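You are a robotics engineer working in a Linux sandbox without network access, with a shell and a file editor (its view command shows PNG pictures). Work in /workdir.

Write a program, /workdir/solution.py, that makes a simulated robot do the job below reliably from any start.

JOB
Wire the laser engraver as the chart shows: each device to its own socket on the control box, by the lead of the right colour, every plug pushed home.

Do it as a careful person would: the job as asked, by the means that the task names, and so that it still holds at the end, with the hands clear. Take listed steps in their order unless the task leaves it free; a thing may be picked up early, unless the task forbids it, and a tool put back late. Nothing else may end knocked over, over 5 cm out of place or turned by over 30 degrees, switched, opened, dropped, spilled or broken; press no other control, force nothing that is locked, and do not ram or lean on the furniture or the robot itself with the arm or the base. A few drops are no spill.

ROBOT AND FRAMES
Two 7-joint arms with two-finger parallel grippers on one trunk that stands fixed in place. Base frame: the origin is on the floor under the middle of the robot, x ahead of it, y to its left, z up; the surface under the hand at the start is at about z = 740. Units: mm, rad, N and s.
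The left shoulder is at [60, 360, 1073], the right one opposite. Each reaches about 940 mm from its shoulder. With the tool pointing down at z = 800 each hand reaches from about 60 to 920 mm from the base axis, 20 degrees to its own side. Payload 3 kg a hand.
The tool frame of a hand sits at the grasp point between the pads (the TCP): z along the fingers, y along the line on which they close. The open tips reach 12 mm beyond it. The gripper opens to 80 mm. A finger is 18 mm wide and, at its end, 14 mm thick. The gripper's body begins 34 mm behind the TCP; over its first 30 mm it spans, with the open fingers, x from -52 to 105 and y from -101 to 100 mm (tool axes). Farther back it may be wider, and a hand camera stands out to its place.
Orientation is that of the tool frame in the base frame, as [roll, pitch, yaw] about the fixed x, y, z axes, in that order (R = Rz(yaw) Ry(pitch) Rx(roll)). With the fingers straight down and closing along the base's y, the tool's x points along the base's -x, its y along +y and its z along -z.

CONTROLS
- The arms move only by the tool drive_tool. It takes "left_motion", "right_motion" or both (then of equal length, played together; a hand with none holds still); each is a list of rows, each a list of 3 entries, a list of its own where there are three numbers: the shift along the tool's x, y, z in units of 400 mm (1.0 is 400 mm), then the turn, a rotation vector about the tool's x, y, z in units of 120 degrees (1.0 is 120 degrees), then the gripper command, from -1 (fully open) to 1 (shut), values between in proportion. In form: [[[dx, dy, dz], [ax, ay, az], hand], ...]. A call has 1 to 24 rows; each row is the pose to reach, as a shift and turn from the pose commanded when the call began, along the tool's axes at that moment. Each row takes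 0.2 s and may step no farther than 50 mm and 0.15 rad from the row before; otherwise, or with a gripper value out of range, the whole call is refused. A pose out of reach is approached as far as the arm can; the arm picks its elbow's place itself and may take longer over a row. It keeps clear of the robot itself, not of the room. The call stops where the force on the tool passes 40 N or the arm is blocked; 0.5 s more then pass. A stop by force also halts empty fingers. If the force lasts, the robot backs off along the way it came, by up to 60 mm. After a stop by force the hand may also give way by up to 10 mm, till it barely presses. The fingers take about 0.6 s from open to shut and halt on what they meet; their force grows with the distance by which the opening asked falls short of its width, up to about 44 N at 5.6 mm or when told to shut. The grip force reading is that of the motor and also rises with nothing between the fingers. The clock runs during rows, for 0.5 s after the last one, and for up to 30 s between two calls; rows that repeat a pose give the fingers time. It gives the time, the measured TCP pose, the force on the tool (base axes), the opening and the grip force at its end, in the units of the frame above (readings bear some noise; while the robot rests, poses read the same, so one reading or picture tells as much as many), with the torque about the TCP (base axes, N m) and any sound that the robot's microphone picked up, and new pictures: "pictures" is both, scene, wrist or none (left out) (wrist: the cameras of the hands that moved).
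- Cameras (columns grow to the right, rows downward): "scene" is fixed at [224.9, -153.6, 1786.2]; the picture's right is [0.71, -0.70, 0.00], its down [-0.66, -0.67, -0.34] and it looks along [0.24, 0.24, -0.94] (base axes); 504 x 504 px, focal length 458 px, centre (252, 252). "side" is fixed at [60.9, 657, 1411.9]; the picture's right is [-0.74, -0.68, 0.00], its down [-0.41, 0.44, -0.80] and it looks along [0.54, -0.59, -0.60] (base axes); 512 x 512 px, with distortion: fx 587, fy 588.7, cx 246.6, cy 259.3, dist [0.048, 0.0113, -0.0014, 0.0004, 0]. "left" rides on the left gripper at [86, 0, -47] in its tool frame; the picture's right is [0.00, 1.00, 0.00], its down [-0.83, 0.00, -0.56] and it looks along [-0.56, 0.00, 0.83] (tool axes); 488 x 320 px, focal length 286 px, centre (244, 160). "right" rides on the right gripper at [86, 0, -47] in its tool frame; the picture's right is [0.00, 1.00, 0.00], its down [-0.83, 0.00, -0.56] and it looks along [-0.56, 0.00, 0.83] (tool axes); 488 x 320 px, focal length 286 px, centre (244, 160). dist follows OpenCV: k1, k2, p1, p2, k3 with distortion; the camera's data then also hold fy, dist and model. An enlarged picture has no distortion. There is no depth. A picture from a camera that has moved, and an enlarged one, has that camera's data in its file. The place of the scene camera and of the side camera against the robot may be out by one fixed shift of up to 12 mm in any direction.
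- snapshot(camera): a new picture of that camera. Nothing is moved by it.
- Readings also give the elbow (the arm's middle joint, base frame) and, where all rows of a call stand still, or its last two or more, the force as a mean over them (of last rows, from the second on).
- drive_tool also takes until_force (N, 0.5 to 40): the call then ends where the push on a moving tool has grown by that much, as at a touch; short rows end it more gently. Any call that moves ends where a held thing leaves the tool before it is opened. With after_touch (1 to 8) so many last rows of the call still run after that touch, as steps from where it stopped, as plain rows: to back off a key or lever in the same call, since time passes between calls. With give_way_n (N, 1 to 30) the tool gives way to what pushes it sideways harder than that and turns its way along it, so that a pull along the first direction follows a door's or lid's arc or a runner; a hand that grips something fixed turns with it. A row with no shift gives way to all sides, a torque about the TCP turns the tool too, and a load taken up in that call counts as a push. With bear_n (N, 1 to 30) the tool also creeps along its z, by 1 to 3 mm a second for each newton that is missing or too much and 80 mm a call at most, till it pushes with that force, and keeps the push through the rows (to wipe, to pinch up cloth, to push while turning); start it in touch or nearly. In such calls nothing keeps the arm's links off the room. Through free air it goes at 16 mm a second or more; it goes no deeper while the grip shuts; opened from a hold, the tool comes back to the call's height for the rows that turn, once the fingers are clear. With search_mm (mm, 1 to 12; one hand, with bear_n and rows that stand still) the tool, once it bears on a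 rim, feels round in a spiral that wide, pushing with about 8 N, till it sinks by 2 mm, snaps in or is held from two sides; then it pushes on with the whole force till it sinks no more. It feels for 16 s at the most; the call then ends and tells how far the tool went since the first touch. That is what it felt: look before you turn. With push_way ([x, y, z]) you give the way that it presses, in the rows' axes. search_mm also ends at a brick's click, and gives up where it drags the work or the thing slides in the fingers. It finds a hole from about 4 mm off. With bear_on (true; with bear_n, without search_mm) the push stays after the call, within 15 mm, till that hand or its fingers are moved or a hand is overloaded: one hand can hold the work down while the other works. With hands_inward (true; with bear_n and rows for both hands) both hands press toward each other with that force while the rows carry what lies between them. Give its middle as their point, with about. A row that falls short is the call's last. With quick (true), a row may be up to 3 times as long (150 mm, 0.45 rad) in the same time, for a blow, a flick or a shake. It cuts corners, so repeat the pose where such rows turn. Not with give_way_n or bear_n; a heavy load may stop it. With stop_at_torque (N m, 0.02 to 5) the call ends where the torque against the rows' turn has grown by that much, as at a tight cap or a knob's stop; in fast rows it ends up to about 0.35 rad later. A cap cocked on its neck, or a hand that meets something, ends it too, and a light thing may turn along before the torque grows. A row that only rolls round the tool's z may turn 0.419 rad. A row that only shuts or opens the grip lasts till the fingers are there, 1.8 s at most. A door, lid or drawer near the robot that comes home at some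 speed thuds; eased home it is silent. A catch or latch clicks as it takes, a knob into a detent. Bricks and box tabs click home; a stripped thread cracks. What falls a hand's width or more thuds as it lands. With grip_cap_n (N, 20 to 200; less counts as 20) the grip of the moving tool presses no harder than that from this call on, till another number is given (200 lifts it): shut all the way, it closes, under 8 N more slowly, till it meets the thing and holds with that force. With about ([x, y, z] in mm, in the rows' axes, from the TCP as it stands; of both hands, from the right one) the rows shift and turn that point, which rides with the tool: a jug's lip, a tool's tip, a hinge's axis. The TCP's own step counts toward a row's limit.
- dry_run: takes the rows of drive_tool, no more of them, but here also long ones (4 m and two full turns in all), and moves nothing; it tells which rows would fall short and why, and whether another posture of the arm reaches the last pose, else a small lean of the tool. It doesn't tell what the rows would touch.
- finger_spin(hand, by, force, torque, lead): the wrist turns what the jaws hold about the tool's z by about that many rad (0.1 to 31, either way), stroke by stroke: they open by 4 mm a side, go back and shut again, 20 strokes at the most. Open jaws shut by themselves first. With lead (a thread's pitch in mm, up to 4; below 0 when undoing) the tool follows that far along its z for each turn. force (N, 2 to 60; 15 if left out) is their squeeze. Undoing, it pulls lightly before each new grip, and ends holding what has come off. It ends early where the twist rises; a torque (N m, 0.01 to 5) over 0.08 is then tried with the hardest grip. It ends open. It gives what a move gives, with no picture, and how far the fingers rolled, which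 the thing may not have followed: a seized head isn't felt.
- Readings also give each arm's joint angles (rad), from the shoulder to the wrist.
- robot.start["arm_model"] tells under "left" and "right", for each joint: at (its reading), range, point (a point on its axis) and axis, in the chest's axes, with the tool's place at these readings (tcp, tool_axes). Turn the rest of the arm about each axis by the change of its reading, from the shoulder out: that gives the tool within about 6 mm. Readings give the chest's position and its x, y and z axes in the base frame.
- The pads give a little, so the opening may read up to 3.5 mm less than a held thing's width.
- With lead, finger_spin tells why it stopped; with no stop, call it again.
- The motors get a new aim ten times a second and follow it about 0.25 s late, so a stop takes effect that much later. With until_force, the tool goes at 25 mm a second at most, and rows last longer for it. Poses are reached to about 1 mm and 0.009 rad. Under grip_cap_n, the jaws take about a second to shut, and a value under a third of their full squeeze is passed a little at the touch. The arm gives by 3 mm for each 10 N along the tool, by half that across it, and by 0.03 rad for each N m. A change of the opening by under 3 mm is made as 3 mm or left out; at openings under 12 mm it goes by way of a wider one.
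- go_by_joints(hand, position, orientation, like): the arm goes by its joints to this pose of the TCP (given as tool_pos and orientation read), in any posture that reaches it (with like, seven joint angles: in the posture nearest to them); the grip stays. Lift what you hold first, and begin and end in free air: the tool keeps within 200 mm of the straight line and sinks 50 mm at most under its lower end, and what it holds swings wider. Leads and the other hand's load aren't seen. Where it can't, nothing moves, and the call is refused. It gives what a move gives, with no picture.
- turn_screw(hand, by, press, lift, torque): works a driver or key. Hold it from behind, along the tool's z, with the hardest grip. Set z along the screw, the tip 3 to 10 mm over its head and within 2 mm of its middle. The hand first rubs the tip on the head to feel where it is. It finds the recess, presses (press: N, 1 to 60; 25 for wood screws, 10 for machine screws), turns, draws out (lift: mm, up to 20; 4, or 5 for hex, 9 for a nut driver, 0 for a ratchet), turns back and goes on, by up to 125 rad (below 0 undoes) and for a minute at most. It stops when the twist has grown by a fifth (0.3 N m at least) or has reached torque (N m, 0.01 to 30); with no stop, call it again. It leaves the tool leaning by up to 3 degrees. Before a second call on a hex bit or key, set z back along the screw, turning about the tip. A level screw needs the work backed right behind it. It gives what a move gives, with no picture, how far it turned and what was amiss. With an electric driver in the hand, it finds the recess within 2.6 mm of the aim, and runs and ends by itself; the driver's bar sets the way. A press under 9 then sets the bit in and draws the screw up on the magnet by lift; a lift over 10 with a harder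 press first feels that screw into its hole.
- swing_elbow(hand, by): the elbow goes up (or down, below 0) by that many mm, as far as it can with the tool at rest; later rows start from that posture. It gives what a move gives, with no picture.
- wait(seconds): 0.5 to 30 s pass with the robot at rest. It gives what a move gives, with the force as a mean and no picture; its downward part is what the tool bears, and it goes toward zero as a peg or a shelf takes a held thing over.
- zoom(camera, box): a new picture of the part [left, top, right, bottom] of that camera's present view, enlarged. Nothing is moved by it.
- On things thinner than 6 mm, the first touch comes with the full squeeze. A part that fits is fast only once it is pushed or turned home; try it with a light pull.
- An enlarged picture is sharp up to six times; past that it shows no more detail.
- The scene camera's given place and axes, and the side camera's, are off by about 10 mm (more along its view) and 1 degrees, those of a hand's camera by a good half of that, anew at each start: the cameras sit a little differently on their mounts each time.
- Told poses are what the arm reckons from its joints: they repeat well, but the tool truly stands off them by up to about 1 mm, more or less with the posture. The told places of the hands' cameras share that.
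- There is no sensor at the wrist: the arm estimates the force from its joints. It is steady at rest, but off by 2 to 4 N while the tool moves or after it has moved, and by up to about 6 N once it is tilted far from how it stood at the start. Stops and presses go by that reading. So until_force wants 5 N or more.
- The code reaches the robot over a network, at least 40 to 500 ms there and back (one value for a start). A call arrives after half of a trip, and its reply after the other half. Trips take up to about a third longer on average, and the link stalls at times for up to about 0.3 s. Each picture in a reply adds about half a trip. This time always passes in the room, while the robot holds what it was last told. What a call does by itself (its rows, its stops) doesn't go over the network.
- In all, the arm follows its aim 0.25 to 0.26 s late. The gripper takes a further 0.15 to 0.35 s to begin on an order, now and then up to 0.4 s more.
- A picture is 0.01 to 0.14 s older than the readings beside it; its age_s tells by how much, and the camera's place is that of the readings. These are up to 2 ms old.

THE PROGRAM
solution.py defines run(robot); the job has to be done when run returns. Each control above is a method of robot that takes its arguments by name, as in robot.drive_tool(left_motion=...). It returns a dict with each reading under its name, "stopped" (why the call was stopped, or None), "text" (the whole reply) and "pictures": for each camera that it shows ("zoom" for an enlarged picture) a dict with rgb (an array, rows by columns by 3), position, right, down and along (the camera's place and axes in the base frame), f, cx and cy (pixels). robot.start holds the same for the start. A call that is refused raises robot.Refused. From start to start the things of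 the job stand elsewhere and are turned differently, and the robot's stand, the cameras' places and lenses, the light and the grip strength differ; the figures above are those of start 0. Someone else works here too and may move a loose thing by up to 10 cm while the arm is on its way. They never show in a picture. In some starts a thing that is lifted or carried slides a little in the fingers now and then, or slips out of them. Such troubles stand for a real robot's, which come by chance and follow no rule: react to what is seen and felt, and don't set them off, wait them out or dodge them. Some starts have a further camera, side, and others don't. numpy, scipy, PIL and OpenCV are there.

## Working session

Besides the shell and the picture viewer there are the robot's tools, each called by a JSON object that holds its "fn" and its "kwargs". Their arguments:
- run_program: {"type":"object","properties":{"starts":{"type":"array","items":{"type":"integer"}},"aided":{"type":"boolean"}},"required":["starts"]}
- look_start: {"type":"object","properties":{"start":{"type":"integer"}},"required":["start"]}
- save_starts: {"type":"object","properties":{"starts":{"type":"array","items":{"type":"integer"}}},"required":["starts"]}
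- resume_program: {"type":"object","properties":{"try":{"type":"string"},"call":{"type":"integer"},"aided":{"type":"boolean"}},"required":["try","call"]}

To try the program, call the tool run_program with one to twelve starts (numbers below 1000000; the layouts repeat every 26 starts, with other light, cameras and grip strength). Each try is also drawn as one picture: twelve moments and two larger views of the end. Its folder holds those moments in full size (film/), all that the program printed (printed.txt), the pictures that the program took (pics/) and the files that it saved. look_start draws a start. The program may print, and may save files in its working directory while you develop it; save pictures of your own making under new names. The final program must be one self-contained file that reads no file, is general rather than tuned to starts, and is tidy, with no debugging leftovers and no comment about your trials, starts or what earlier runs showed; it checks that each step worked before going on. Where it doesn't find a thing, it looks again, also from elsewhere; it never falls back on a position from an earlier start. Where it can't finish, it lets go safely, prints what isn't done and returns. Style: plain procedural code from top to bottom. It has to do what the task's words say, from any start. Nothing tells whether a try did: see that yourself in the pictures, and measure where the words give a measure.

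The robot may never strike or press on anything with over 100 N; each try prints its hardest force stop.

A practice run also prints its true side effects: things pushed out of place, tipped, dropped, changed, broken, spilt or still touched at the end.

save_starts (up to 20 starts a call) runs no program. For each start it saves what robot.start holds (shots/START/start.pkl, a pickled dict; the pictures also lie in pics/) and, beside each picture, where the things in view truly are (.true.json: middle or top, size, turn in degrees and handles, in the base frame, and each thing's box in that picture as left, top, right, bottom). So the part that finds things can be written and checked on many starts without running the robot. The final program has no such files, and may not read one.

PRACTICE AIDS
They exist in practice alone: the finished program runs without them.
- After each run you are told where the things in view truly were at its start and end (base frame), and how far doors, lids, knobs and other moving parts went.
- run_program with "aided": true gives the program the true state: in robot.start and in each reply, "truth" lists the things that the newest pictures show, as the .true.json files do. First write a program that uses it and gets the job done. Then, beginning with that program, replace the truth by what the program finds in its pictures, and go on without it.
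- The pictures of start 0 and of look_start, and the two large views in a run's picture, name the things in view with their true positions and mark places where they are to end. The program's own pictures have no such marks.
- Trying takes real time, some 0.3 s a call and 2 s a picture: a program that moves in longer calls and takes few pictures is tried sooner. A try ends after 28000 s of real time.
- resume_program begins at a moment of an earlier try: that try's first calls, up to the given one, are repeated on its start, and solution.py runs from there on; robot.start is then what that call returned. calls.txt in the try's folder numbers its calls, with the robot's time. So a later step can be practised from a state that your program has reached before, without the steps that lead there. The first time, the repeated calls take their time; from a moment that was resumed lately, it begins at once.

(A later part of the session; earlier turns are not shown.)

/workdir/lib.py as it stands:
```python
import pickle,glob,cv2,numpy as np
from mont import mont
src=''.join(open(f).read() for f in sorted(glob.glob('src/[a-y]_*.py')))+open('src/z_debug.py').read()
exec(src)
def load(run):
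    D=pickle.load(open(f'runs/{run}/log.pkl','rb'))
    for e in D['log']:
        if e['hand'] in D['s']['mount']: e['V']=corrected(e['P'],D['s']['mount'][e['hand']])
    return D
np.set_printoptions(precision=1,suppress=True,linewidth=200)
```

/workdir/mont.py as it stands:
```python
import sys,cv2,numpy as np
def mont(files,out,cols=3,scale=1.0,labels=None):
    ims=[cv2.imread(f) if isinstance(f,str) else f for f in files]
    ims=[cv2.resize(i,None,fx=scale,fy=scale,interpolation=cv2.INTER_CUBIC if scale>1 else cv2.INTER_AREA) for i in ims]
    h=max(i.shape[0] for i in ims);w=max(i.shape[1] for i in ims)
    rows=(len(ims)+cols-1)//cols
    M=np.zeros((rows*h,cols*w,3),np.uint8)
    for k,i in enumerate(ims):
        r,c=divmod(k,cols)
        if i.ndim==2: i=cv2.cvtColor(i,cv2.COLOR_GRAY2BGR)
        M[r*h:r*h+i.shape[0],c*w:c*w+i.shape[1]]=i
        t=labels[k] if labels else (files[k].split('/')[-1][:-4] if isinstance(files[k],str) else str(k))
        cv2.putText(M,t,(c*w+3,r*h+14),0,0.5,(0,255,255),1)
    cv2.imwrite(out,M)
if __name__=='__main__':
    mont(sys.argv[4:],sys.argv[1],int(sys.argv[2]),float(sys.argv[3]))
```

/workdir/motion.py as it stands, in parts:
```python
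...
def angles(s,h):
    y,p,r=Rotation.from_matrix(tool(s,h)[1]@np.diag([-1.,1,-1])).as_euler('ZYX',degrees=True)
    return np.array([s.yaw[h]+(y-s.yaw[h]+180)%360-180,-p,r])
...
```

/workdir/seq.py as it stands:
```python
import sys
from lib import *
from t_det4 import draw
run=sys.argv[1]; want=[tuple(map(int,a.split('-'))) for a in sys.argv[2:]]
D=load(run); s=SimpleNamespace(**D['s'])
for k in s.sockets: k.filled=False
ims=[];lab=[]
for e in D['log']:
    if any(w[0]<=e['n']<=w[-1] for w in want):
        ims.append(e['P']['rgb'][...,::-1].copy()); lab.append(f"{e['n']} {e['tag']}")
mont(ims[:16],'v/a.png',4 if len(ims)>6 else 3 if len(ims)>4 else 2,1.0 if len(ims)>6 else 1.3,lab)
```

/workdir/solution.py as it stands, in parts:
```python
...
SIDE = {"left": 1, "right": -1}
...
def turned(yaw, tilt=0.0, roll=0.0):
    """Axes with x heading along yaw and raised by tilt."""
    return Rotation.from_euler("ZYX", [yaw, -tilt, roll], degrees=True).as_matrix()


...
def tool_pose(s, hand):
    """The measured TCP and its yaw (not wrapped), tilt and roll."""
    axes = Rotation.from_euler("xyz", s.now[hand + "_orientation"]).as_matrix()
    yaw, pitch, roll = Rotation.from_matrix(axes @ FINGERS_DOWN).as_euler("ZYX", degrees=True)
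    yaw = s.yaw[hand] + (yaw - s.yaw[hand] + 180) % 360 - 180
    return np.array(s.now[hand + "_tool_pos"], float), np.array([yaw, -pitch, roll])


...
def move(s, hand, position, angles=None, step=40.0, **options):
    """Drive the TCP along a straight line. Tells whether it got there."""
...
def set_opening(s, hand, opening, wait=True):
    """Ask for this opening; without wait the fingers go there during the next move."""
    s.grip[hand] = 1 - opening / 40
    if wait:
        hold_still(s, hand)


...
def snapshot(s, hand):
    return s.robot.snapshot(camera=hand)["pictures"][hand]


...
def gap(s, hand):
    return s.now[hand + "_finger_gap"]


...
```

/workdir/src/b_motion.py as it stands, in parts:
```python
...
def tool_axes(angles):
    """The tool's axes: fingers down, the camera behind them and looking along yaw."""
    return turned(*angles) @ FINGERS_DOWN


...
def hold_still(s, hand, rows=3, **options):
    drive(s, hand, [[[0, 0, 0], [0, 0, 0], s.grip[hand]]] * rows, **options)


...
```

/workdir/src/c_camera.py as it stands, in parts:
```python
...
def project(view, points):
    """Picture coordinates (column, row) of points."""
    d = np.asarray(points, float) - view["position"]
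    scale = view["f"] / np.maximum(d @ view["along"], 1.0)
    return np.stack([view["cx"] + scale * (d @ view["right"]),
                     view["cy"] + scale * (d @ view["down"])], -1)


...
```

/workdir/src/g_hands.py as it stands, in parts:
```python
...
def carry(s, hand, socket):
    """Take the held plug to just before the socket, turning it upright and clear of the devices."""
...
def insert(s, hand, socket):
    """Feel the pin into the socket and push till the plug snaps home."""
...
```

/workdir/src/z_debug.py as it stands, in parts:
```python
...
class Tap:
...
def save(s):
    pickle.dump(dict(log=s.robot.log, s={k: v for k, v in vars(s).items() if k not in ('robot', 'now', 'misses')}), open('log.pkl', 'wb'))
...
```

```bash
cd /workdir; sed -n '/^18[0-9] /p;/^19[0-5] /p' runs/015_start3/joints.txt | cut -c1-200; grep -A3 -E '#(185|215|247|275)\] gripped' runs/015_start3/debug.txt | cut -c1-200; python3 - <<'E'
from lib import *
D=load('015_start3')
for e in D['log']:
    if 180<=e['n']<=193 and e['truth']:
        print(e['n'],e['tag'],[ {k:v for k,v in t.items() if k not in('box','size','name')} for t in e['truth'] if t['name']=='blue plug'])
E
python3 seq.py 015_start3 103-109 180-192 212-222
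```

```text
181 l [631, 156, 900] [-70, 0, 0] q[-0.1, 0.4, 0.4, 2.0, -0.2, 0.8, -0.7] e[263, 340, 1328] F[2, -1, 1] g28.1  
183 l [628, 156, 802] [-65, 16, 0] q[-0.2, 0.6, 0.5, 2.1, -0.2, 0.3, -0.8] e[308, 366, 1286] F[2, -1, -1] g28.1  
184 l [629, 156, 757] [-65, 16, 0] q[-0.1, 0.7, 0.4, 2.1, -0.2, 0.2, -0.8] e[330, 360, 1257] F[0, 0, 0] g28.1  
185 l [629, 156, 757] [-65, 16, 0] q[-0.1, 0.7, 0.4, 2.1, -0.2, 0.2, -0.8] e[330, 360, 1257] F[1, 0, 0] g13.9  
187 l [629, 156, 782] [-65, 16, 0] q[-0.2, 0.7, 0.4, 2.1, -0.2, 0.2, -0.8] e[318, 365, 1273] F[0, -2, -1] g13.9  
188 l [629, 157, 812] [-65, 0, 0] q[0.1, 0.6, 0.3, 2.0, -0.3, 0.6, -0.6] e[299, 323, 1292] F[1, -1, 0] g13.9  
189 l [645, 159, 817] [0, 0, 0] q[0.3, 0.6, 0.1, 1.9, -0.1, 0.6, 0.4] e[293, 291, 1291] F[0, 0, -2] g13.9  
190 l [724, 158, 811] [0, 16, 0] q[0.3, 0.7, -0.0, 1.8, -0.2, 0.3, 0.5] e[315, 274, 1257] F[2, 0, -1] g13.9  
191 l [725, 159, 792] [0, 16, 0] q[0.3, 0.8, -0.0, 1.8, -0.2, 0.3, 0.5] e[323, 272, 1245] F[1, 0, 0] g13.9  
193 l [740, 159, 792] [0, 16, 3] q[0.4, 0.8, -0.1, 1.7, -0.2, 0.4, 0.5] e[327, 264, 1235] F[-9, -2, -2] g13.9  
195 l [741, 158, 792] [0, 15, 3] q[0.4, 0.8, -0.1, 1.7, -0.2, 0.4, 0.5] e[327, 262, 1234] F[-6, -1, 2] g13.9  stopped in row 6 (left hand): the force on the tool passed its limit a
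[339 #185] gripped 13.90
[339 #186]    peek grip plug-socket [-133.7   -7.4  -29.3] plug-tcp [ 5.6  0.7 -5.7] [-65.2  16.1   0.2]
[350 #192]    peek before plug-socket [-34.7   0.6   5.7] plug-tcp [ 6.1  0.4 -5.5] [ 0.1 16.  -0.2]
[368 #193] insert AIR on the control box None [15.4  0.   0.7] 2.10 13.90 
--
[408 #215] gripped 13.90
[408 #216]    peek grip plug-socket [-71.7  15.6 -27.3] plug-tcp [ 7.3  0.4 -4.7] [-25.   16.4  -0.1]
[418 #222]    peek before plug-socket [-34.7   0.6   5.7] plug-tcp [ 7.   0.7 -4.6] [ 0.  16.2  0.1]
[430 #223] insert AIR on the control box None [17.3  1.4  2.7] 4.30 13.90 : it sank and bears ag
--
[474 #247] gripped 13.90
[474 #248]    peek grip plug-socket [-69.7  18.6 -28.3] plug-tcp [ 6.3  0.  -4.7] [-19.8  15.9   0.3]
[485 #254]    peek before plug-socket [-33.7   0.6   6.7] plug-tcp [ 6.9  0.1 -4.4] [-0.  16.   0.1]
[493 #255] insert AIR on the control box None [14.6  1.5  2.9] 0.90 13.90 : it sank and bears ag
--
[540 #275] gripped 13.90
[540 #276]    peek grip plug-socket [-60.7  24.6 -28.3] plug-tcp [ 6.1 -0.5 -5.2] [-14.6  16.   -0.1]
[551 #282]    peek before plug-socket [-35.7   0.6   6.7] plug-tcp [ 6.4  0.1 -4.9] [ 0.2 16.3 -0.1]
[570 #283] insert AIR on the control box None [17.3  0.2  0.7] 1.30 13.90 
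180 survey [{'centre': [632.0, 151.0, 751.0], 'yaw': -66.0, 'tilt': 70, 'foot_top_z': [737.0, 766.0]}, {'centre': [750.0, 244.0, 780.0], 'yaw': -107.0, 'tilt': 90, 'foot_top_z': [773.0, 787.0]}]
182 hover [{'centre': [632.0, 151.0, 751.0], 'yaw': -66.0, 'tilt': 70, 'foot_top_z': [737.0, 766.0]}, {'centre': [750.0, 244.0, 780.0], 'yaw': -107.0, 'tilt': 90, 'foot_top_z': [773.0, 787.0]}]
186 held [{'centre': [632.0, 151.0, 751.0], 'yaw': -64.0, 'tilt': 70, 'foot_top_z': [737.0, 766.0]}, {'centre': [750.0, 244.0, 780.0], 'yaw': -107.0, 'tilt': 90, 'foot_top_z': [773.0, 787.0]}]
192 held [{'centre': [731.0, 159.0, 786.0], 'yaw': 1.0, 'tilt': 70, 'foot_top_z': [772.0, 801.0]}, {'centre': [750.0, 244.0, 780.0], 'yaw': -112.0, 'tilt': 90, 'foot_top_z': [773.0, 787.0]}]
```

View /workdir/v/a.png

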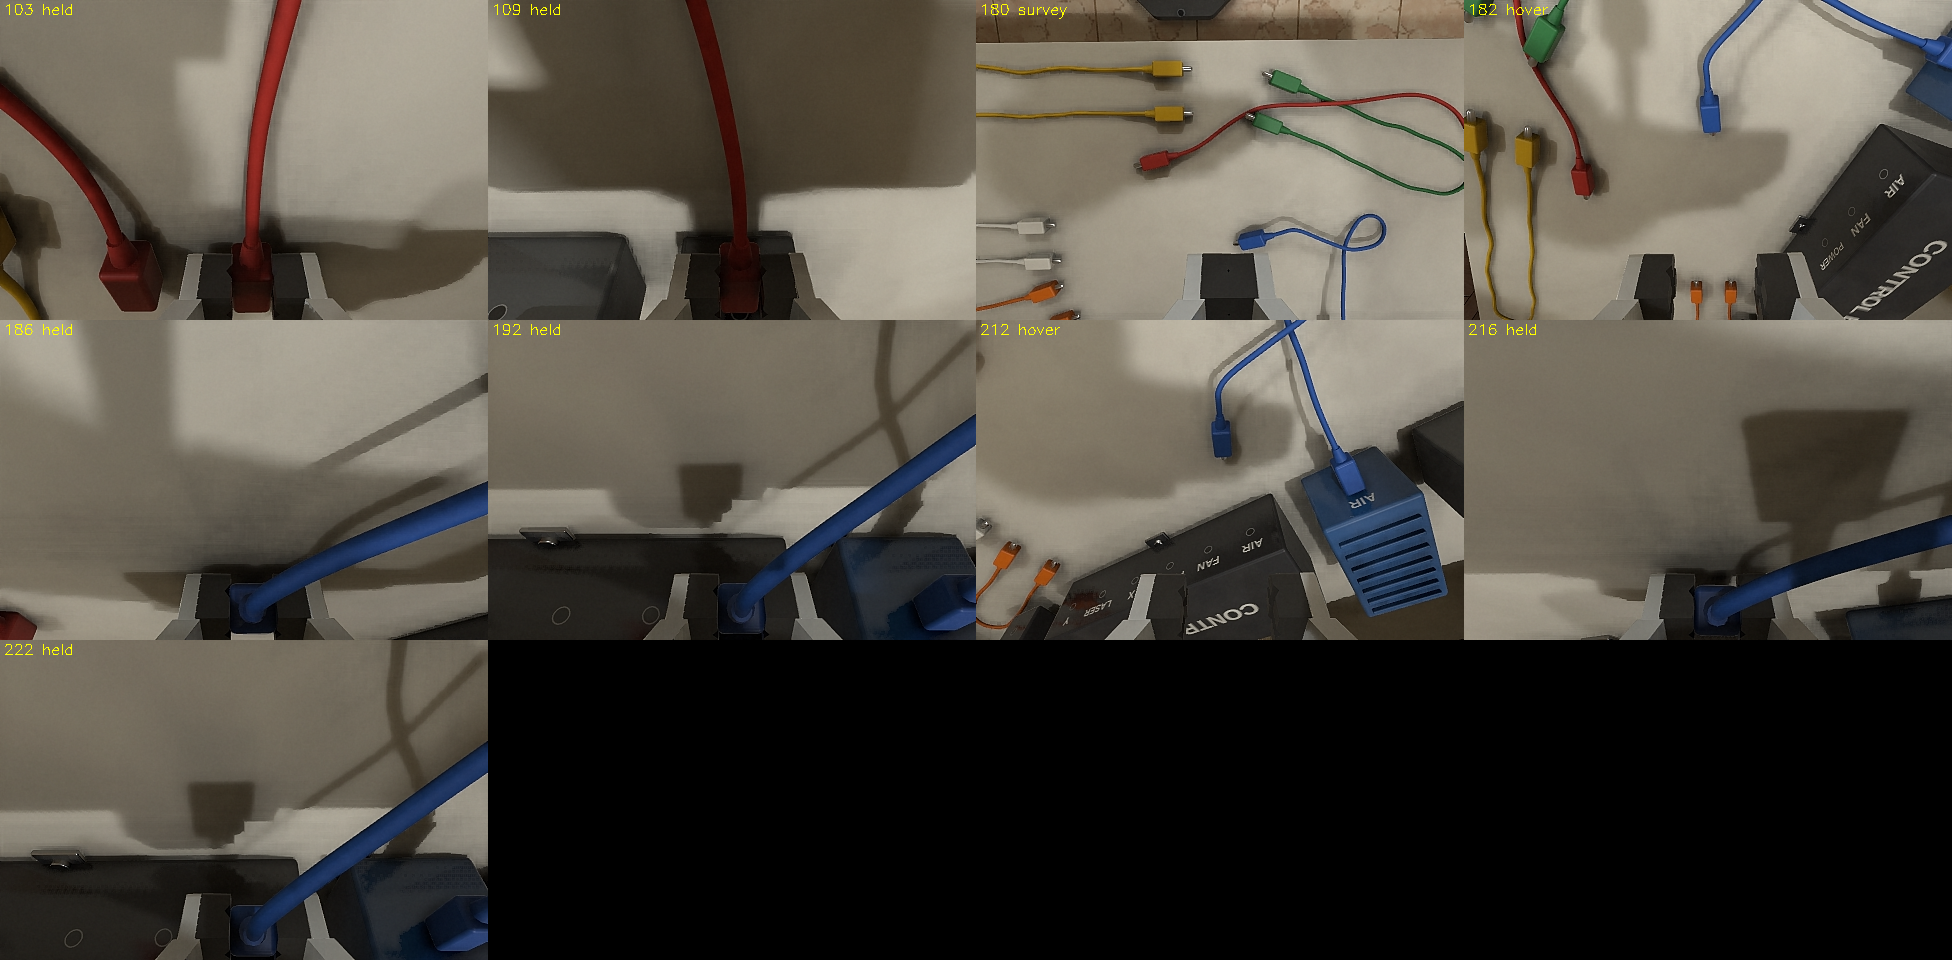

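```bash
cd /workdir; cat > exp_head.py <<'E'

def restore(robot, run, filled=()):
    robot = Tap(robot)
    D = pickle.load(open(f'/workdir/runs/{run}/log.pkl', 'rb'))
    s = SimpleNamespace(robot=robot, now=robot.start, misses=[], **D['s'])
    for k in s.sockets: k.filled = any(k.name.replace(' on the control box', '-box').replace(' on the device', '-dev') == f for f in filled)
    for hand in SIDE:
        s.yaw[hand] = -70.0 * SIDE[hand]
        s.yaw[hand] = tool_pose(s, hand)[1][0]
        s.grip[hand] = 1 - gap(s, hand) / 40
    return s
def sock(s, name):
    return [k for k in s.sockets if k.name.replace(' on the control box', '-box').replace(' on the device', '-dev') == name][0]
def tell(s, hand, colour, what=''):
    r = s.robot.snapshot(camera=hand); here, angles = tool_pose(s, hand)
    T = sorted([t for t in r.get('truth') or [] if t['name'] == colour + ' plug'], key=lambda t: np.linalg.norm(np.array(t['centre']) - here))[:1]
    with np.printoptions(precision=1, suppress=True):
        print(what, here, angles, 'F', s.now[hand + '_ft_force'], 'T', s.now[hand + '_wrist_torque'], 'gap', gap(s, hand), s.now[hand + '_finger_force'], [((np.array(t['centre']) - here) @ turned(angles[0]), t['centre'][2], t['tilt'], t['yaw']) for t in T], s.now.get('heard'), (s.now['stopped'] or '')[:60])
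E
cat > exp.sh <<'E'
cd /workdir && cat src/[a-y]_*.py src/z_debug.py exp_head.py exp.py > solution.py && python3 -m py_compile solution.py
E
cat > exp.py <<'E'
def run(robot):
    s = restore(robot, '015_start3', ['AIR-dev', 'POWER-dev']); hand = 'left'
    p0, a0 = tool_pose(s, hand)
    tell(s, hand, 'blue', 'open')
    set_opening(s, hand, 0); tell(s, hand, 'blue', 'shut')
    move(s, hand, p0 - [0, 0, 12], step=2, until_force=25); tell(s, hand, 'blue', 'press 25')
    move(s, hand, p0 + [0, 0, 10]); tell(s, hand, 'blue', 'lifted')
    move(s, hand, p0 - [0, 0, 12], step=2, until_force=12); tell(s, hand, 'blue', 'press 12')
    set_opening(s, hand, 28); tell(s, hand, 'blue', 'open')
    move(s, hand, p0 + [0, 0, 5], a0); tell(s, hand, 'blue', 'higher')
    set_opening(s, hand, 0); tell(s, hand, 'blue', 'shut')
    for f in (10, 16, 22, 30):
        move(s, hand, p0 - [0, 0, 12], step=2, until_force=f); tell(s, hand, 'blue', f'press {f}')
        move(s, hand, p0 + [0, 0, 10], a0); tell(s, hand, 'blue', 'lifted')
    save(s)
E
sh exp.sh
```

```text
(no output)
```

{"fn": "resume_program", "kwargs": {"try": "015_start3", "call": 184, "aided": true}}

```text
start 3: the program ran to its end; ended at 361 s after 31 calls; force stops 0; side effects: le blue a is still touched; picture: runs/016_start3/film.png
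truly, at the start (base frame, mm): blue lead middle [722.0, 185.0, 743.0]; blue plug middle [697.0, 90.0, 747.0], turned -129.0 degrees; blue plug middle [659.0, 110.0, 747.0], turned -122.0 degrees; green lead middle [538.0, 289.0, 743.0]; green plug middle [509.0, 164.0, 747.0], turned -2.0 degrees; green plug middle [470.0, 180.0, 747.0], turned 78.0 degrees; red lead middle [530.0, 207.0, 745.0]; red plug middle [587.0, 61.0, 747.0], turned -103.0 degrees; red plug middle [546.0, 51.0, 747.0], turned -115.0 degrees; yellow lead middle [477.0, -104.0, 742.0]; yellow plug middle [499.0, 68.0, 747.0], turned -128.0 degrees; yellow plug middle [457.0, 68.0, 747.0], turned -121.0 degrees; white lead middle [640.0, -214.0, 742.0]; white plug middle [658.0, -82.0, 747.0], turned -122.0 degrees; white plug middle [616.0, -83.0, 747.0], turned -96.0 degrees; orange lead middle [748.0, -166.0, 743.0]
truly, at the end (base frame, mm): blue lead middle [644.0, 246.0, 759.0]; blue plug middle [632.0, 151.0, 758.0], turned -65.0 degrees; blue plug middle [750.0, 244.0, 780.0], turned -129.0 degrees; green lead middle [538.0, 289.0, 743.0]; green plug middle [510.0, 164.0, 747.0], turned 74.0 degrees; green plug middle [470.0, 180.0, 747.0], turned 67.0 degrees; red lead middle [551.0, 305.0, 750.0]; red plug middle [751.0, 455.0, 781.0], turned -3.0 degrees; red plug middle [546.0, 51.0, 747.0], turned -76.0 degrees; yellow lead middle [477.0, -104.0, 742.0]; yellow plug middle [499.0, 68.0, 747.0], turned -128.0 degrees; yellow plug middle [457.0, 68.0, 747.0], turned -121.0 degrees; white lead middle [640.0, -214.0, 742.0]; white plug middle [658.0, -82.0, 747.0], turned -122.0 degrees; white plug middle [616.0, -83.0, 747.0], turned -96.0 degrees; orange lead middle [748.0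, -166.0, 743.0]
1] gap 13.9 43.8 [(array([ 5.8,  0.4, -5.6]), 751.0, 71, -65.0)] None stopped in row 7 (left hand): the force on the tool changed 
lifted [628.4 156.2 765.5] [-64.8  16.1  -0.1] F [1.1, -1.0, 1.1] T [0.01, 0.04, 0.09] gap 13.9 43.2 [(array([ 5.8,  0.1, -5.5]), 760.0, 71, -64.0)] None 
press 12 [628.6 156.2 756.3] [-65.   16.5   0.1] F [1.2, -0.1, 1.0] T [0.08, 0.11, -0.06] gap 13.9 43.3 [(array([ 6.1,  0.9, -5.3]), 751.0, 71, -65.0)] None stopped in row 9 (left hand): the force on the tool changed 
open [628.6 156.2 756.4] [-65.   16.    0.1] F [0.5, -0.7, 0.8] T [-0.05, 0.2, -0.06] gap 28.1 0.1 [(array([ 6.1,  0.9, -5.4]), 751.0, 71, -66.0)] None 
higher [629.1 155.1 762.2] [-65.   16.    0.1] F [1.1, 0.3, 0.5] T [0.03, -0.02, -0.22] gap 28.1 0.1 [(array([  4.9,   0.9, -11.2]), 751.0, 71, -66.0)] None 
shut [629.  155.  762.1] [-65.   16.    0.1] F [0.8, -0.1, 0.3] T [0.06, -0.05, -0.22] gap 13.2 43.4 [(array([  5.8,   0.6, -11.1]), 751.0, 71, -66.0)] None 
press 10 [629.1 155.2 762. ] [-65.1  16.2   0.1] F [0.4, 0.6, 1.1] T [-0.14, -0.13, -0.17] gap 13.2 43.6 [(array([  5. ,   0.9, -11. ]), 751.0, 71, -66.0)] None stopped in row 4 (left hand): the force on the tool changed 
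lifted [628.9 156.5 766.4] [-65.1  16.2   0.2] F [-0.2, 0.5, -0.3] T [-0.08, -0.18, 0.13] gap 13.2 42.9 [(array([  5. ,   0. , -10.4]), 756.0, 71, -66.0)] None 
press 16 [628.8 156.2 761.8] [-65.1  16.2   0.1] F [-1.6, 0.1, 0.3] T [-0.35, -0.08, 0.11] gap 13.2 42.9 [(array([  4.7,   0.2, -10.8]), 751.0, 71, -66.0)] None stopped in row 7 (left hand): the force on the tool changed 
lifted [629.3 155.6 766.6] [-65.1  16.2   0.2] F [-1.2, -0.3, -0.8] T [0.0, -0.13, 0.03] gap 13.2 42.8 [(array([  5.3,   0.5, -10.6]), 756.0, 71, -66.0)] None 
press 22 [629.3 155.7 761.7] [-65.4  16.3   0.1] F [-0.1, 0.3, 1.1] T [-0.01, 0.05, -0.01] gap 13.2 43.2 [(array([  5.4,   0.5, -10.7]), 751.0, 71, -66.0)] None stopped in row 9 (left hand): the force on the tool changed 
lifted [629.3 155.8 766.4] [-64.8  15.8   0.2] F [1.6, 0.3, 0.0] T [-0.12, 0.21, -0.05] gap 13.2 43.2 [(array([  5.5,   0.4, -10.4]), 756.0, 71, -65.0)] None 
press 30 [629.4 155.9 760.2] [-65.2  16.1   0.4] F [0.0, 0.2, -0.7] T [-0.07, -0.01, -0.02] gap 13.2 43.0 [(array([ 5.5,  0.3, -9.2]), 751.0, 74, -66.0)] None stopped in row 11 (left hand): the force on the tool changed
lifted [629.1 156.  767. ] [-64.7  15.5   0.5] F [-0.2, -0.9, -1.3] T [0.06, -0.07, 0.07] gap 13.2 42.7 [(array([  5.8,   0.5, -10. ]), 757.0, 74, -65.0)] None
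```

```bash
cd /workdir; cat > exp.py <<'E'
def run(robot):
    s = restore(robot, '015_start3', ['AIR-dev', 'POWER-dev']); hand = 'left'
    p0, a0 = tool_pose(s, hand)
    down = tool_axes(a0).T @ [0, 0, -1]
    for up, f, rows in ((0, 20, 8), (6, 15, 8), (6, 22, 8)):
        t = s.now['clock']
        move(s, hand, p0 + [0, 0, up], a0)
        s.grip[hand] = 1; hold_still(s, hand, grip_cap_n=20); tell(s, hand, 'blue', f'shut {up} {s.now["clock"] - t:.1f}')
        hold_still(s, hand, rows, bear_n=f, push_way=down.tolist()); tell(s, hand, 'blue', f'bear {f} {s.now["clock"] - t:.1f}')
        if up == 0: print(s.now['text'][:300])
        hold_still(s, hand, grip_cap_n=200); tell(s, hand, 'blue', 'firm')
        move(s, hand, p0 + [0, 0, 10], a0); tell(s, hand, 'blue', 'lifted')
        if f != 22:
            move(s, hand, p0 + [0, 0, 2], a0)
            set_opening(s, hand, 28); tell(s, hand, 'blue', 'open')
    k = sock(s, 'AIR-box')
    print(carry(s, hand, k) and insert(s, hand, k))
    print(open('debug.txt').read()[-500:])
    save(s)
E
sh exp.sh
```

```text
(no output)
```

{"fn": "resume_program", "kwargs": {"try": "015_start3", "call": 184, "aided": true}}

```text
start 3: the program ran to its end; ended at 380 s after 41 calls; force stops 1, the hardest at 40 N; side effects: le blue a is still touched; picture: runs/017_start3/film.png
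truly, at the start (base frame, mm): blue lead middle [722.0, 185.0, 743.0]; blue plug middle [697.0, 90.0, 747.0], turned -129.0 degrees; blue plug middle [659.0, 110.0, 747.0], turned -122.0 degrees; green lead middle [538.0, 289.0, 743.0]; green plug middle [509.0, 164.0, 747.0], turned -2.0 degrees; green plug middle [470.0, 180.0, 747.0], turned 78.0 degrees; red lead middle [530.0, 207.0, 745.0]; red plug middle [587.0, 61.0, 747.0], turned -103.0 degrees; red plug middle [546.0, 51.0, 747.0], turned -115.0 degrees; yellow lead middle [477.0, -104.0, 742.0]; yellow plug middle [499.0, 68.0, 747.0], turned -128.0 degrees; yellow plug middle [457.0, 68.0, 747.0], turned -121.0 degrees; white lead middle [640.0, -214.0, 742.0]; white plug middle [658.0, -82.0, 747.0], turned -122.0 degrees; white plug middle [616.0, -83.0, 747.0], turned -96.0 degrees; orange lead middle [748.0, -166.0, 743.0]
truly, at the end (base frame, mm): blue lead middle [667.0, 202.0, 763.0]; blue plug middle [750.0, 160.0, 781.0], turned -1.0 degrees; blue plug middle [750.0, 244.0, 780.0], turned -135.0 degrees; green lead middle [538.0, 289.0, 743.0]; green plug middle [510.0, 164.0, 747.0], turned 74.0 degrees; green plug middle [470.0, 180.0, 747.0], turned 67.0 degrees; red lead middle [551.0, 305.0, 750.0]; red plug middle [751.0, 455.0, 781.0], turned -3.0 degrees; red plug middle [546.0, 51.0, 747.0], turned -76.0 degrees; yellow lead middle [477.0, -104.0, 742.0]; yellow plug middle [499.0, 68.0, 747.0], turned -128.0 degrees; yellow plug middle [457.0, 68.0, 747.0], turned -121.0 degrees; white lead middle [640.0, -214.0, 742.0]; white plug middle [658.0, -82.0, 747.0], turned -122.0 degrees; white plug middle [616.0, -83.0, 747.0], turned -96.0 degrees; orange lead middle [748.0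, -166.0, 743.0]
nger_gap: 13.9
left_finger_force: 16.8
left_joint angles: [-0.131, 0.744, 0.408, 2.087, -0.192, 
firm [629.9 157.4 754.3] [-65.1  16.5   0.2] F [0.1, -0.8, -0.5] T [0.1, -0.07, 0.07] gap 13.9 43.0 [(array([ 6.2,  0.5, -4.3]), 750.0, 77, -65.0)] None 
lifted [629.4 155.7 766.7] [-65.1  16.    0.2] F [1.1, -0.3, -1.5] T [-0.04, 0.09, -0.23] gap 13.9 42.7 [(array([ 6.3, -0. , -3.7]), 763.0, 76, -65.0)] None 
open [629.1 155.  758.8] [-65.1  16.    0.2] F [0.7, -0.7, -1.7] T [0.09, 0.04, 0.0] gap 28.1 0.0 [(array([ 6.9,  7.7, -7.8]), 751.0, 70, -64.0)] None 
shut 6 3.2 [628.8 156.8 762.7] [-65.6  16.    0.2] F [0.9, 0.0, -1.4] T [-0.03, -0.08, -0.22] gap 13.5 17.2 [(array([  7.9,   1. , -11.7]), 751.0, 73, -71.0)] None 
bear 15 5.5 [630.5 157.4 755. ] [-65.6  16.3   0.5] F [-5.2, 5.7, 15.4] T [-0.13, -0.06, 0.09] gap 13.5 17.1 [(array([ 8.2,  0.1, -8. ]), 747.0, 90, -152.0)] None 
firm [630.6 157.3 754.9] [-65.7  16.5   0.8] F [-2.8, 3.2, 15.0] T [0.03, 0.05, 0.06] gap 13.2 42.8 [(array([ 9.4,  0.6, -7.9]), 747.0, 90, 152.0)] None 
lifted [627.1 154.7 758.8] [-64.9  15.9  -0.3] F [0.4, 0.4, -1.5] T [-0.04, 0.04, -0.1] gap 13.2 43.2 [(array([ 8.6,  0.3, -7.8]), 751.0, 89, -3.0)] None 
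open [629.4 156.3 759.1] [-65.   15.9   0.2] F [0.4, 0.3, -1.9] T [-0.16, -0.08, -0.02] gap 28.1 0.2 [(array([ 8.4,  7.8, -8.1]), 751.0, 72, -63.0)] None 
shut 6 3.1 [629.7 155.4 763.5] [-65.5  15.9   0.2] F [0.0, 1.3, -1.7] T [-0.11, -0.21, -0.16] gap 13.5 17.6 [(array([  7.2,   0.3, -12.5]), 751.0, 76, -58.0)] None 
bear 22 5.4 [630.5 156.1 755.9] [-65.7  16.1   0.6] F [-7.7, 3.8, 21.2] T [0.06, -0.06, -0.1] gap 13.5 17.5 [(array([ 7. ,  0.7, -8.9]), 747.0, 90, 77.0)] None 
firm [630.8 156.  755.6] [-65.7  16.3   0.4] F [-6.7, 3.1, 21.2] T [-0.08, -0.23, 0.06] gap 13.2 43.3 [(array([ 6.8,  0.4, -8.6]), 747.0, 90, 123.0)] None 
lifted [627.1 155.6 756.4] [-65.   16.2  -0.1] F [-1.0, -0.4, -0.7] T [0.07, -0.18, -0.02] gap 13.2 43.1 [(array([ 7.6,  0.7, -8.4]), 748.0, 90, 26.0)] None 
True
] None [-0.13, 0.73, 0.41, 2.09, -0.19, 0.21, -0.78]
[364 #32] MISS left [629.1 155.8 766.9] [-65.2  16.1   0.2] [ -2.   -0.2 -10.5] [ 0.2  0.1 -0.3] None [-0.13, 0.74, 0.41, 2.09, -0.19, 0.2, -0.79]
[364 #34]    peek grip plug-socket [-134.7   -9.4  -32.3] plug-tcp [ 7.6  0.7 -8.4] [-65.   16.2  -0.1]
[375 #40]    peek before plug-socket [-33.7   1.6   3.7] plug-tcp [ 7.1  0.1 -8.7] [-0.1 16.1 -0.2]
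[380 #41] insert AIR on the control box snap [18.5 -0.4 -2.5] 9.40 13.20 : it sank and bears ag
```

```bash
cd /workdir; cat runs/017_start3/printed.txt | sed 's/array//g' | cut -c1-220
```

```text
shut 0 3.2 [629.1 156.1 757. ] [-65.2  16.1   0.2] F [0.7, 0.0, -0.1] T [0.13, -0.04, 0.12] gap 13.9 17.3 [(([ 5.8,  0.5, -6. ]), 751.0, 70, -65.0)] None 
bear 20 4.5 [630.  157.3 754.3] [-65.1  16.5   0.2] F [-1.3, -0.9, 1.3] T [0.0, 0.02, 0.08] gap 13.9 16.8 [(([ 6.1,  0.5, -4.3]), 750.0, 77, -65.0)] None stopped in row 3 (left hand): the force on the tool passed i
clock: 341.8
left_tool_pos: [630.0, 157.3, 754.3]
left_orientation: [3.138, 0.288, 2.006]
left_ft_force: [-1.3, -0.9, 1.3]
left_mean force: [-3.15, 1.56, 9.93]
left_wrist_torque: [0.0, 0.02, 0.08]
left_finger_gap: 13.9
left_finger_force: 16.8
left_joint angles: [-0.131, 0.744, 0.408, 2.087, -0.192, 
firm [629.9 157.4 754.3] [-65.1  16.5   0.2] F [0.1, -0.8, -0.5] T [0.1, -0.07, 0.07] gap 13.9 43.0 [(([ 6.2,  0.5, -4.3]), 750.0, 77, -65.0)] None 
lifted [629.4 155.7 766.7] [-65.1  16.    0.2] F [1.1, -0.3, -1.5] T [-0.04, 0.09, -0.23] gap 13.9 42.7 [(([ 6.3, -0. , -3.7]), 763.0, 76, -65.0)] None 
open [629.1 155.  758.8] [-65.1  16.    0.2] F [0.7, -0.7, -1.7] T [0.09, 0.04, 0.0] gap 28.1 0.0 [(([ 6.9,  7.7, -7.8]), 751.0, 70, -64.0)] None 
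shut 6 3.2 [628.8 156.8 762.7] [-65.6  16.    0.2] F [0.9, 0.0, -1.4] T [-0.03, -0.08, -0.22] gap 13.5 17.2 [(([  7.9,   1. , -11.7]), 751.0, 73, -71.0)] None 
bear 15 5.5 [630.5 157.4 755. ] [-65.6  16.3   0.5] F [-5.2, 5.7, 15.4] T [-0.13, -0.06, 0.09] gap 13.5 17.1 [(([ 8.2,  0.1, -8. ]), 747.0, 90, -152.0)] None 
firm [630.6 157.3 754.9] [-65.7  16.5   0.8] F [-2.8, 3.2, 15.0] T [0.03, 0.05, 0.06] gap 13.2 42.8 [(([ 9.4,  0.6, -7.9]), 747.0, 90, 152.0)] None 
lifted [627.1 154.7 758.8] [-64.9  15.9  -0.3] F [0.4, 0.4, -1.5] T [-0.04, 0.04, -0.1] gap 13.2 43.2 [(([ 8.6,  0.3, -7.8]), 751.0, 89, -3.0)] None 
open [629.4 156.3 759.1] [-65.   15.9   0.2] F [0.4, 0.3, -1.9] T [-0.16, -0.08, -0.02] gap 28.1 0.2 [(([ 8.4,  7.8, -8.1]), 751.0, 72, -63.0)] None 
shut 6 3.1 [629.7 155.4 763.5] [-65.5  15.9   0.2] F [0.0, 1.3, -1.7] T [-0.11, -0.21, -0.16] gap 13.5 17.6 [(([  7.2,   0.3, -12.5]), 751.0, 76, -58.0)] None 
bear 22 5.4 [630.5 156.1 755.9] [-65.7  16.1   0.6] F [-7.7, 3.8, 21.2] T [0.06, -0.06, -0.1] gap 13.5 17.5 [(([ 7. ,  0.7, -8.9]), 747.0, 90, 77.0)] None 
firm [630.8 156.  755.6] [-65.7  16.3   0.4] F [-6.7, 3.1, 21.2] T [-0.08, -0.23, 0.06] gap 13.2 43.3 [(([ 6.8,  0.4, -8.6]), 747.0, 90, 123.0)] None 
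lifted [627.1 155.6 756.4] [-65.   16.2  -0.1] F [-1.0, -0.4, -0.7] T [0.07, -0.18, -0.02] gap 13.2 43.1 [(([ 7.6,  0.7, -8.4]), 748.0, 90, 26.0)] None 
True
] None [-0.13, 0.73, 0.41, 2.09, -0.19, 0.21, -0.78]
[364 #32] MISS left [629.1 155.8 766.9] [-65.2  16.1   0.2] [ -2.   -0.2 -10.5] [ 0.2  0.1 -0.3] None [-0.13, 0.74, 0.41, 2.09, -0.19, 0.2, -0.79]
[364 #34]    peek grip plug-socket [-134.7   -9.4  -32.3] plug-tcp [ 7.6  0.7 -8.4] [-65.   16.2  -0.1]
[375 #40]    peek before plug-socket [-33.7   1.6   3.7] plug-tcp [ 7.1  0.1 -8.7] [-0.1 16.1 -0.2]
[380 #41] insert AIR on the control box snap [18.5 -0.4 -2.5] 9.40 13.20 : it sank and bears ag
```

```bash
cd /workdir; python3 seq.py 015_start3 657-690; sed -n '/^66[6-9] /p;/^67[0-7] /p' runs/015_start3/joints.txt | cut -c1-50,105-200
```

```text
666 r [499, 57, 758] [90, 8, 0] q[0.8, 0.7, -0.0, 2.9  
668 r [499, 57, 783] [90, 8, 0] q[0.8, 0.6, -0.0, 12.9  
669 r [499, -32, 813] [90, 0, 0] q[0.8, 0.4, -0.2,12.9  
670 r [644, -386, 866] [0, 0, 0] q[0.6, 0.5, -0.6,g12.9  
671 r [723, -385, 862] [0, 8, 0] q[0.4, 0.6, -0.5,g12.9  
672 r [723, -386, 842] [0, 8, 0] q[0.4, 0.7, -0.5,12.9  
674 r [740, -385, 842] [0, 6, 0] q[0.4, 0.7, -0.5,g12.9 snap stopped in row 3 (right hand): it sank and bears again, or is held fro
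675 r [740, -385, 842] [0, 6, 0] q[0.4, 0.7, -0.5,g24.1  
676 r [736, -386, 891] [0, 6, 0] q[0.4, 0.6, -0.5, g24.1  
677 r [684, -385, 930] [0, 0, 0] q[0.5, 0.5, -0.6,24.1  
```

View /workdir/v/a.png

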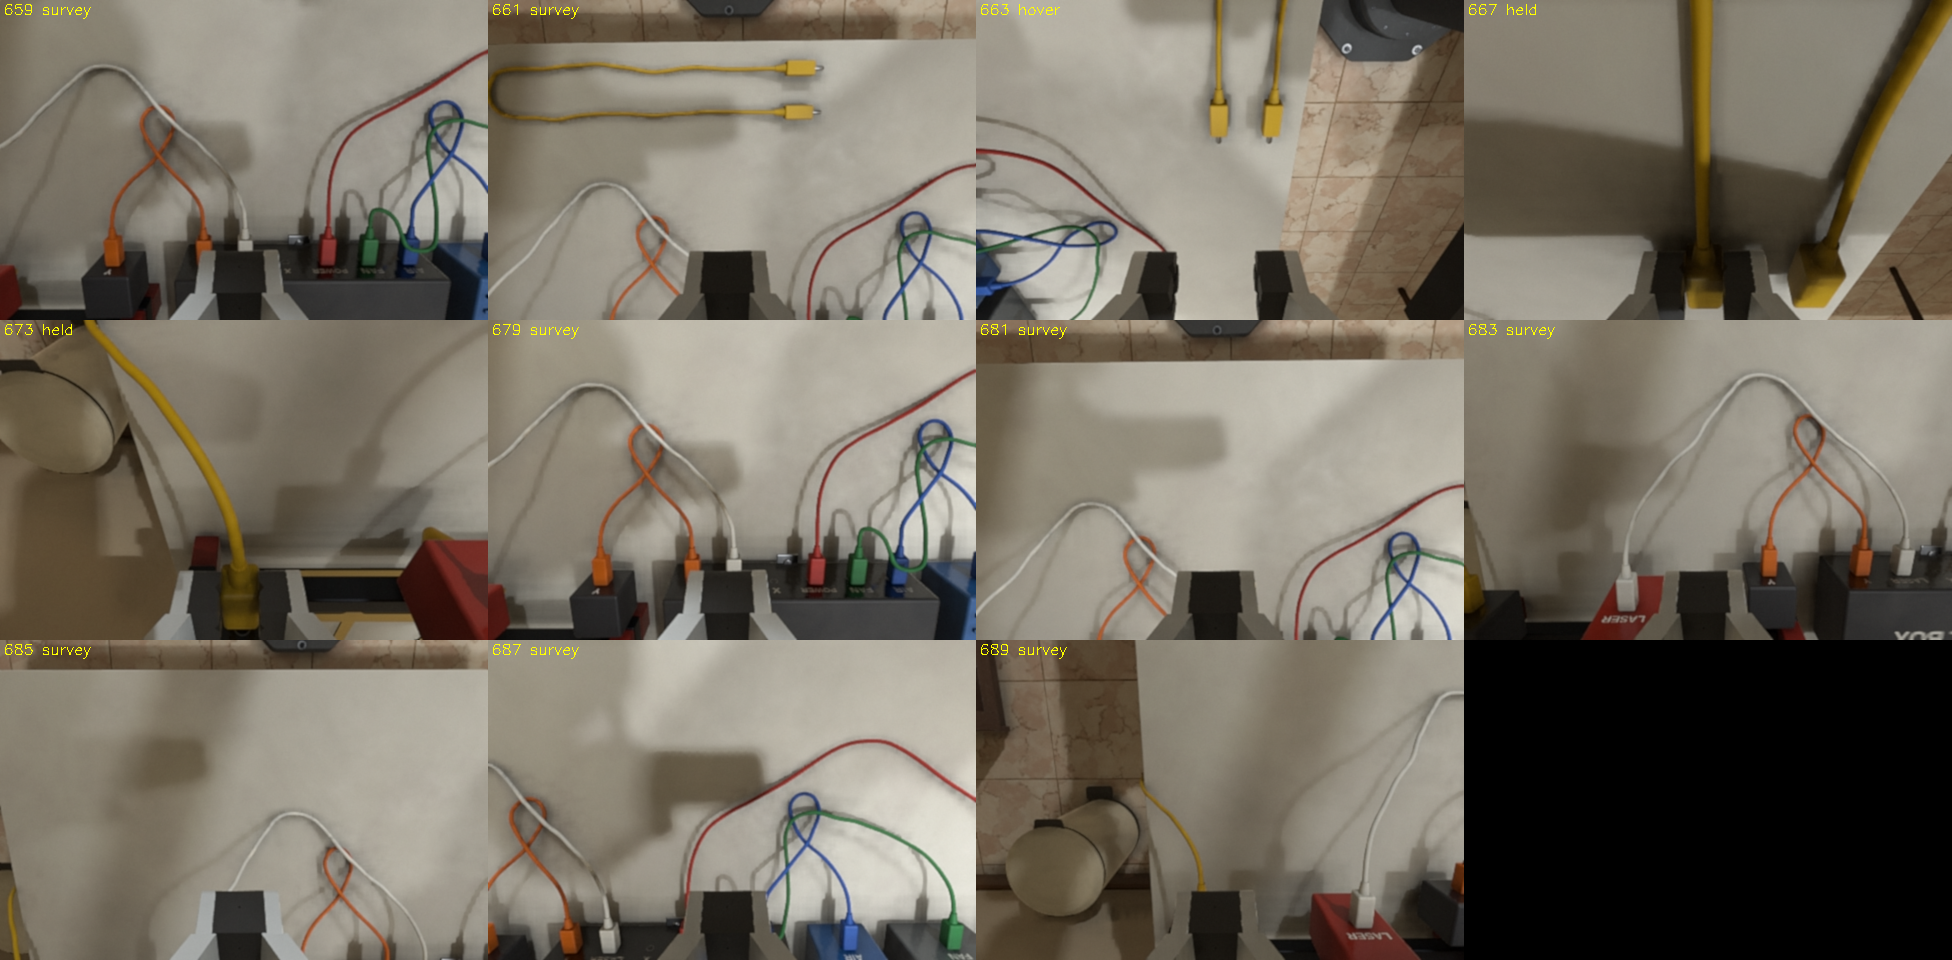

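```bash
cd /workdir; cat > t_seat.py <<'E'
import sys
from lib import *
ims=[];lab=[]
for run in sys.argv[1:]:
    D=load(run); s=SimpleNamespace(**D['s'])
    for e in D['log']:
        if e['tag']=='seat':
            V=e['V']; k=min(s.sockets,key=lambda k:abs(k.place[1]-V['position'][1]))
            c=project(V,k.place-[14,0,-7]).astype(int)
            im=cv2.resize(V['rgb'][c[1]-45:c[1]+35,c[0]-30:c[0]+30,::-1],None,fx=2.5,fy=2.5,interpolation=cv2.INTER_CUBIC)
            P=project(V,k.place+np.array([[0,-7,7],[0,7,7],[-28,7,7],[-28,-7,7]]))
            for p in P: cv2.circle(im,tuple(((p-[c[0]-30,c[1]-45])*2.5).astype(int)),2,(255,0,255),-1)
            ims.append(im); lab.append(k.name[:12])
mont(ims,'v/a.png',12,1.0,lab)
E
python3 t_seat.py 015_start1 015_start3 015_start2
cat > t_clut.py <<'E'
from lib import *
ims=[]
for run,n in (('015_start2',60),('015_start3',659),('015_start0',60),('015_start1',58)):
    D=load(run); e=min([e for e in D['log'] if e['tag']=='survey'],key=lambda e:abs(e['n']-n)); V=e['V']
    image=cv2.GaussianBlur(V['rgb'],(0,0),0.8)
    ratio=(image+8.0)/(cv2.medianBlur(image,21)+8.0)
    odd=(abs(np.log(ratio)).max(-1)>0.07)
    im=V['rgb'][...,::-1].copy(); ims.append(im.copy()); im[odd]=(255,0,255); ims.append(im)
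mont(ims,'v/b.png',4,1.0,None)
E
python3 t_clut.py
```

```text
(no output)
```

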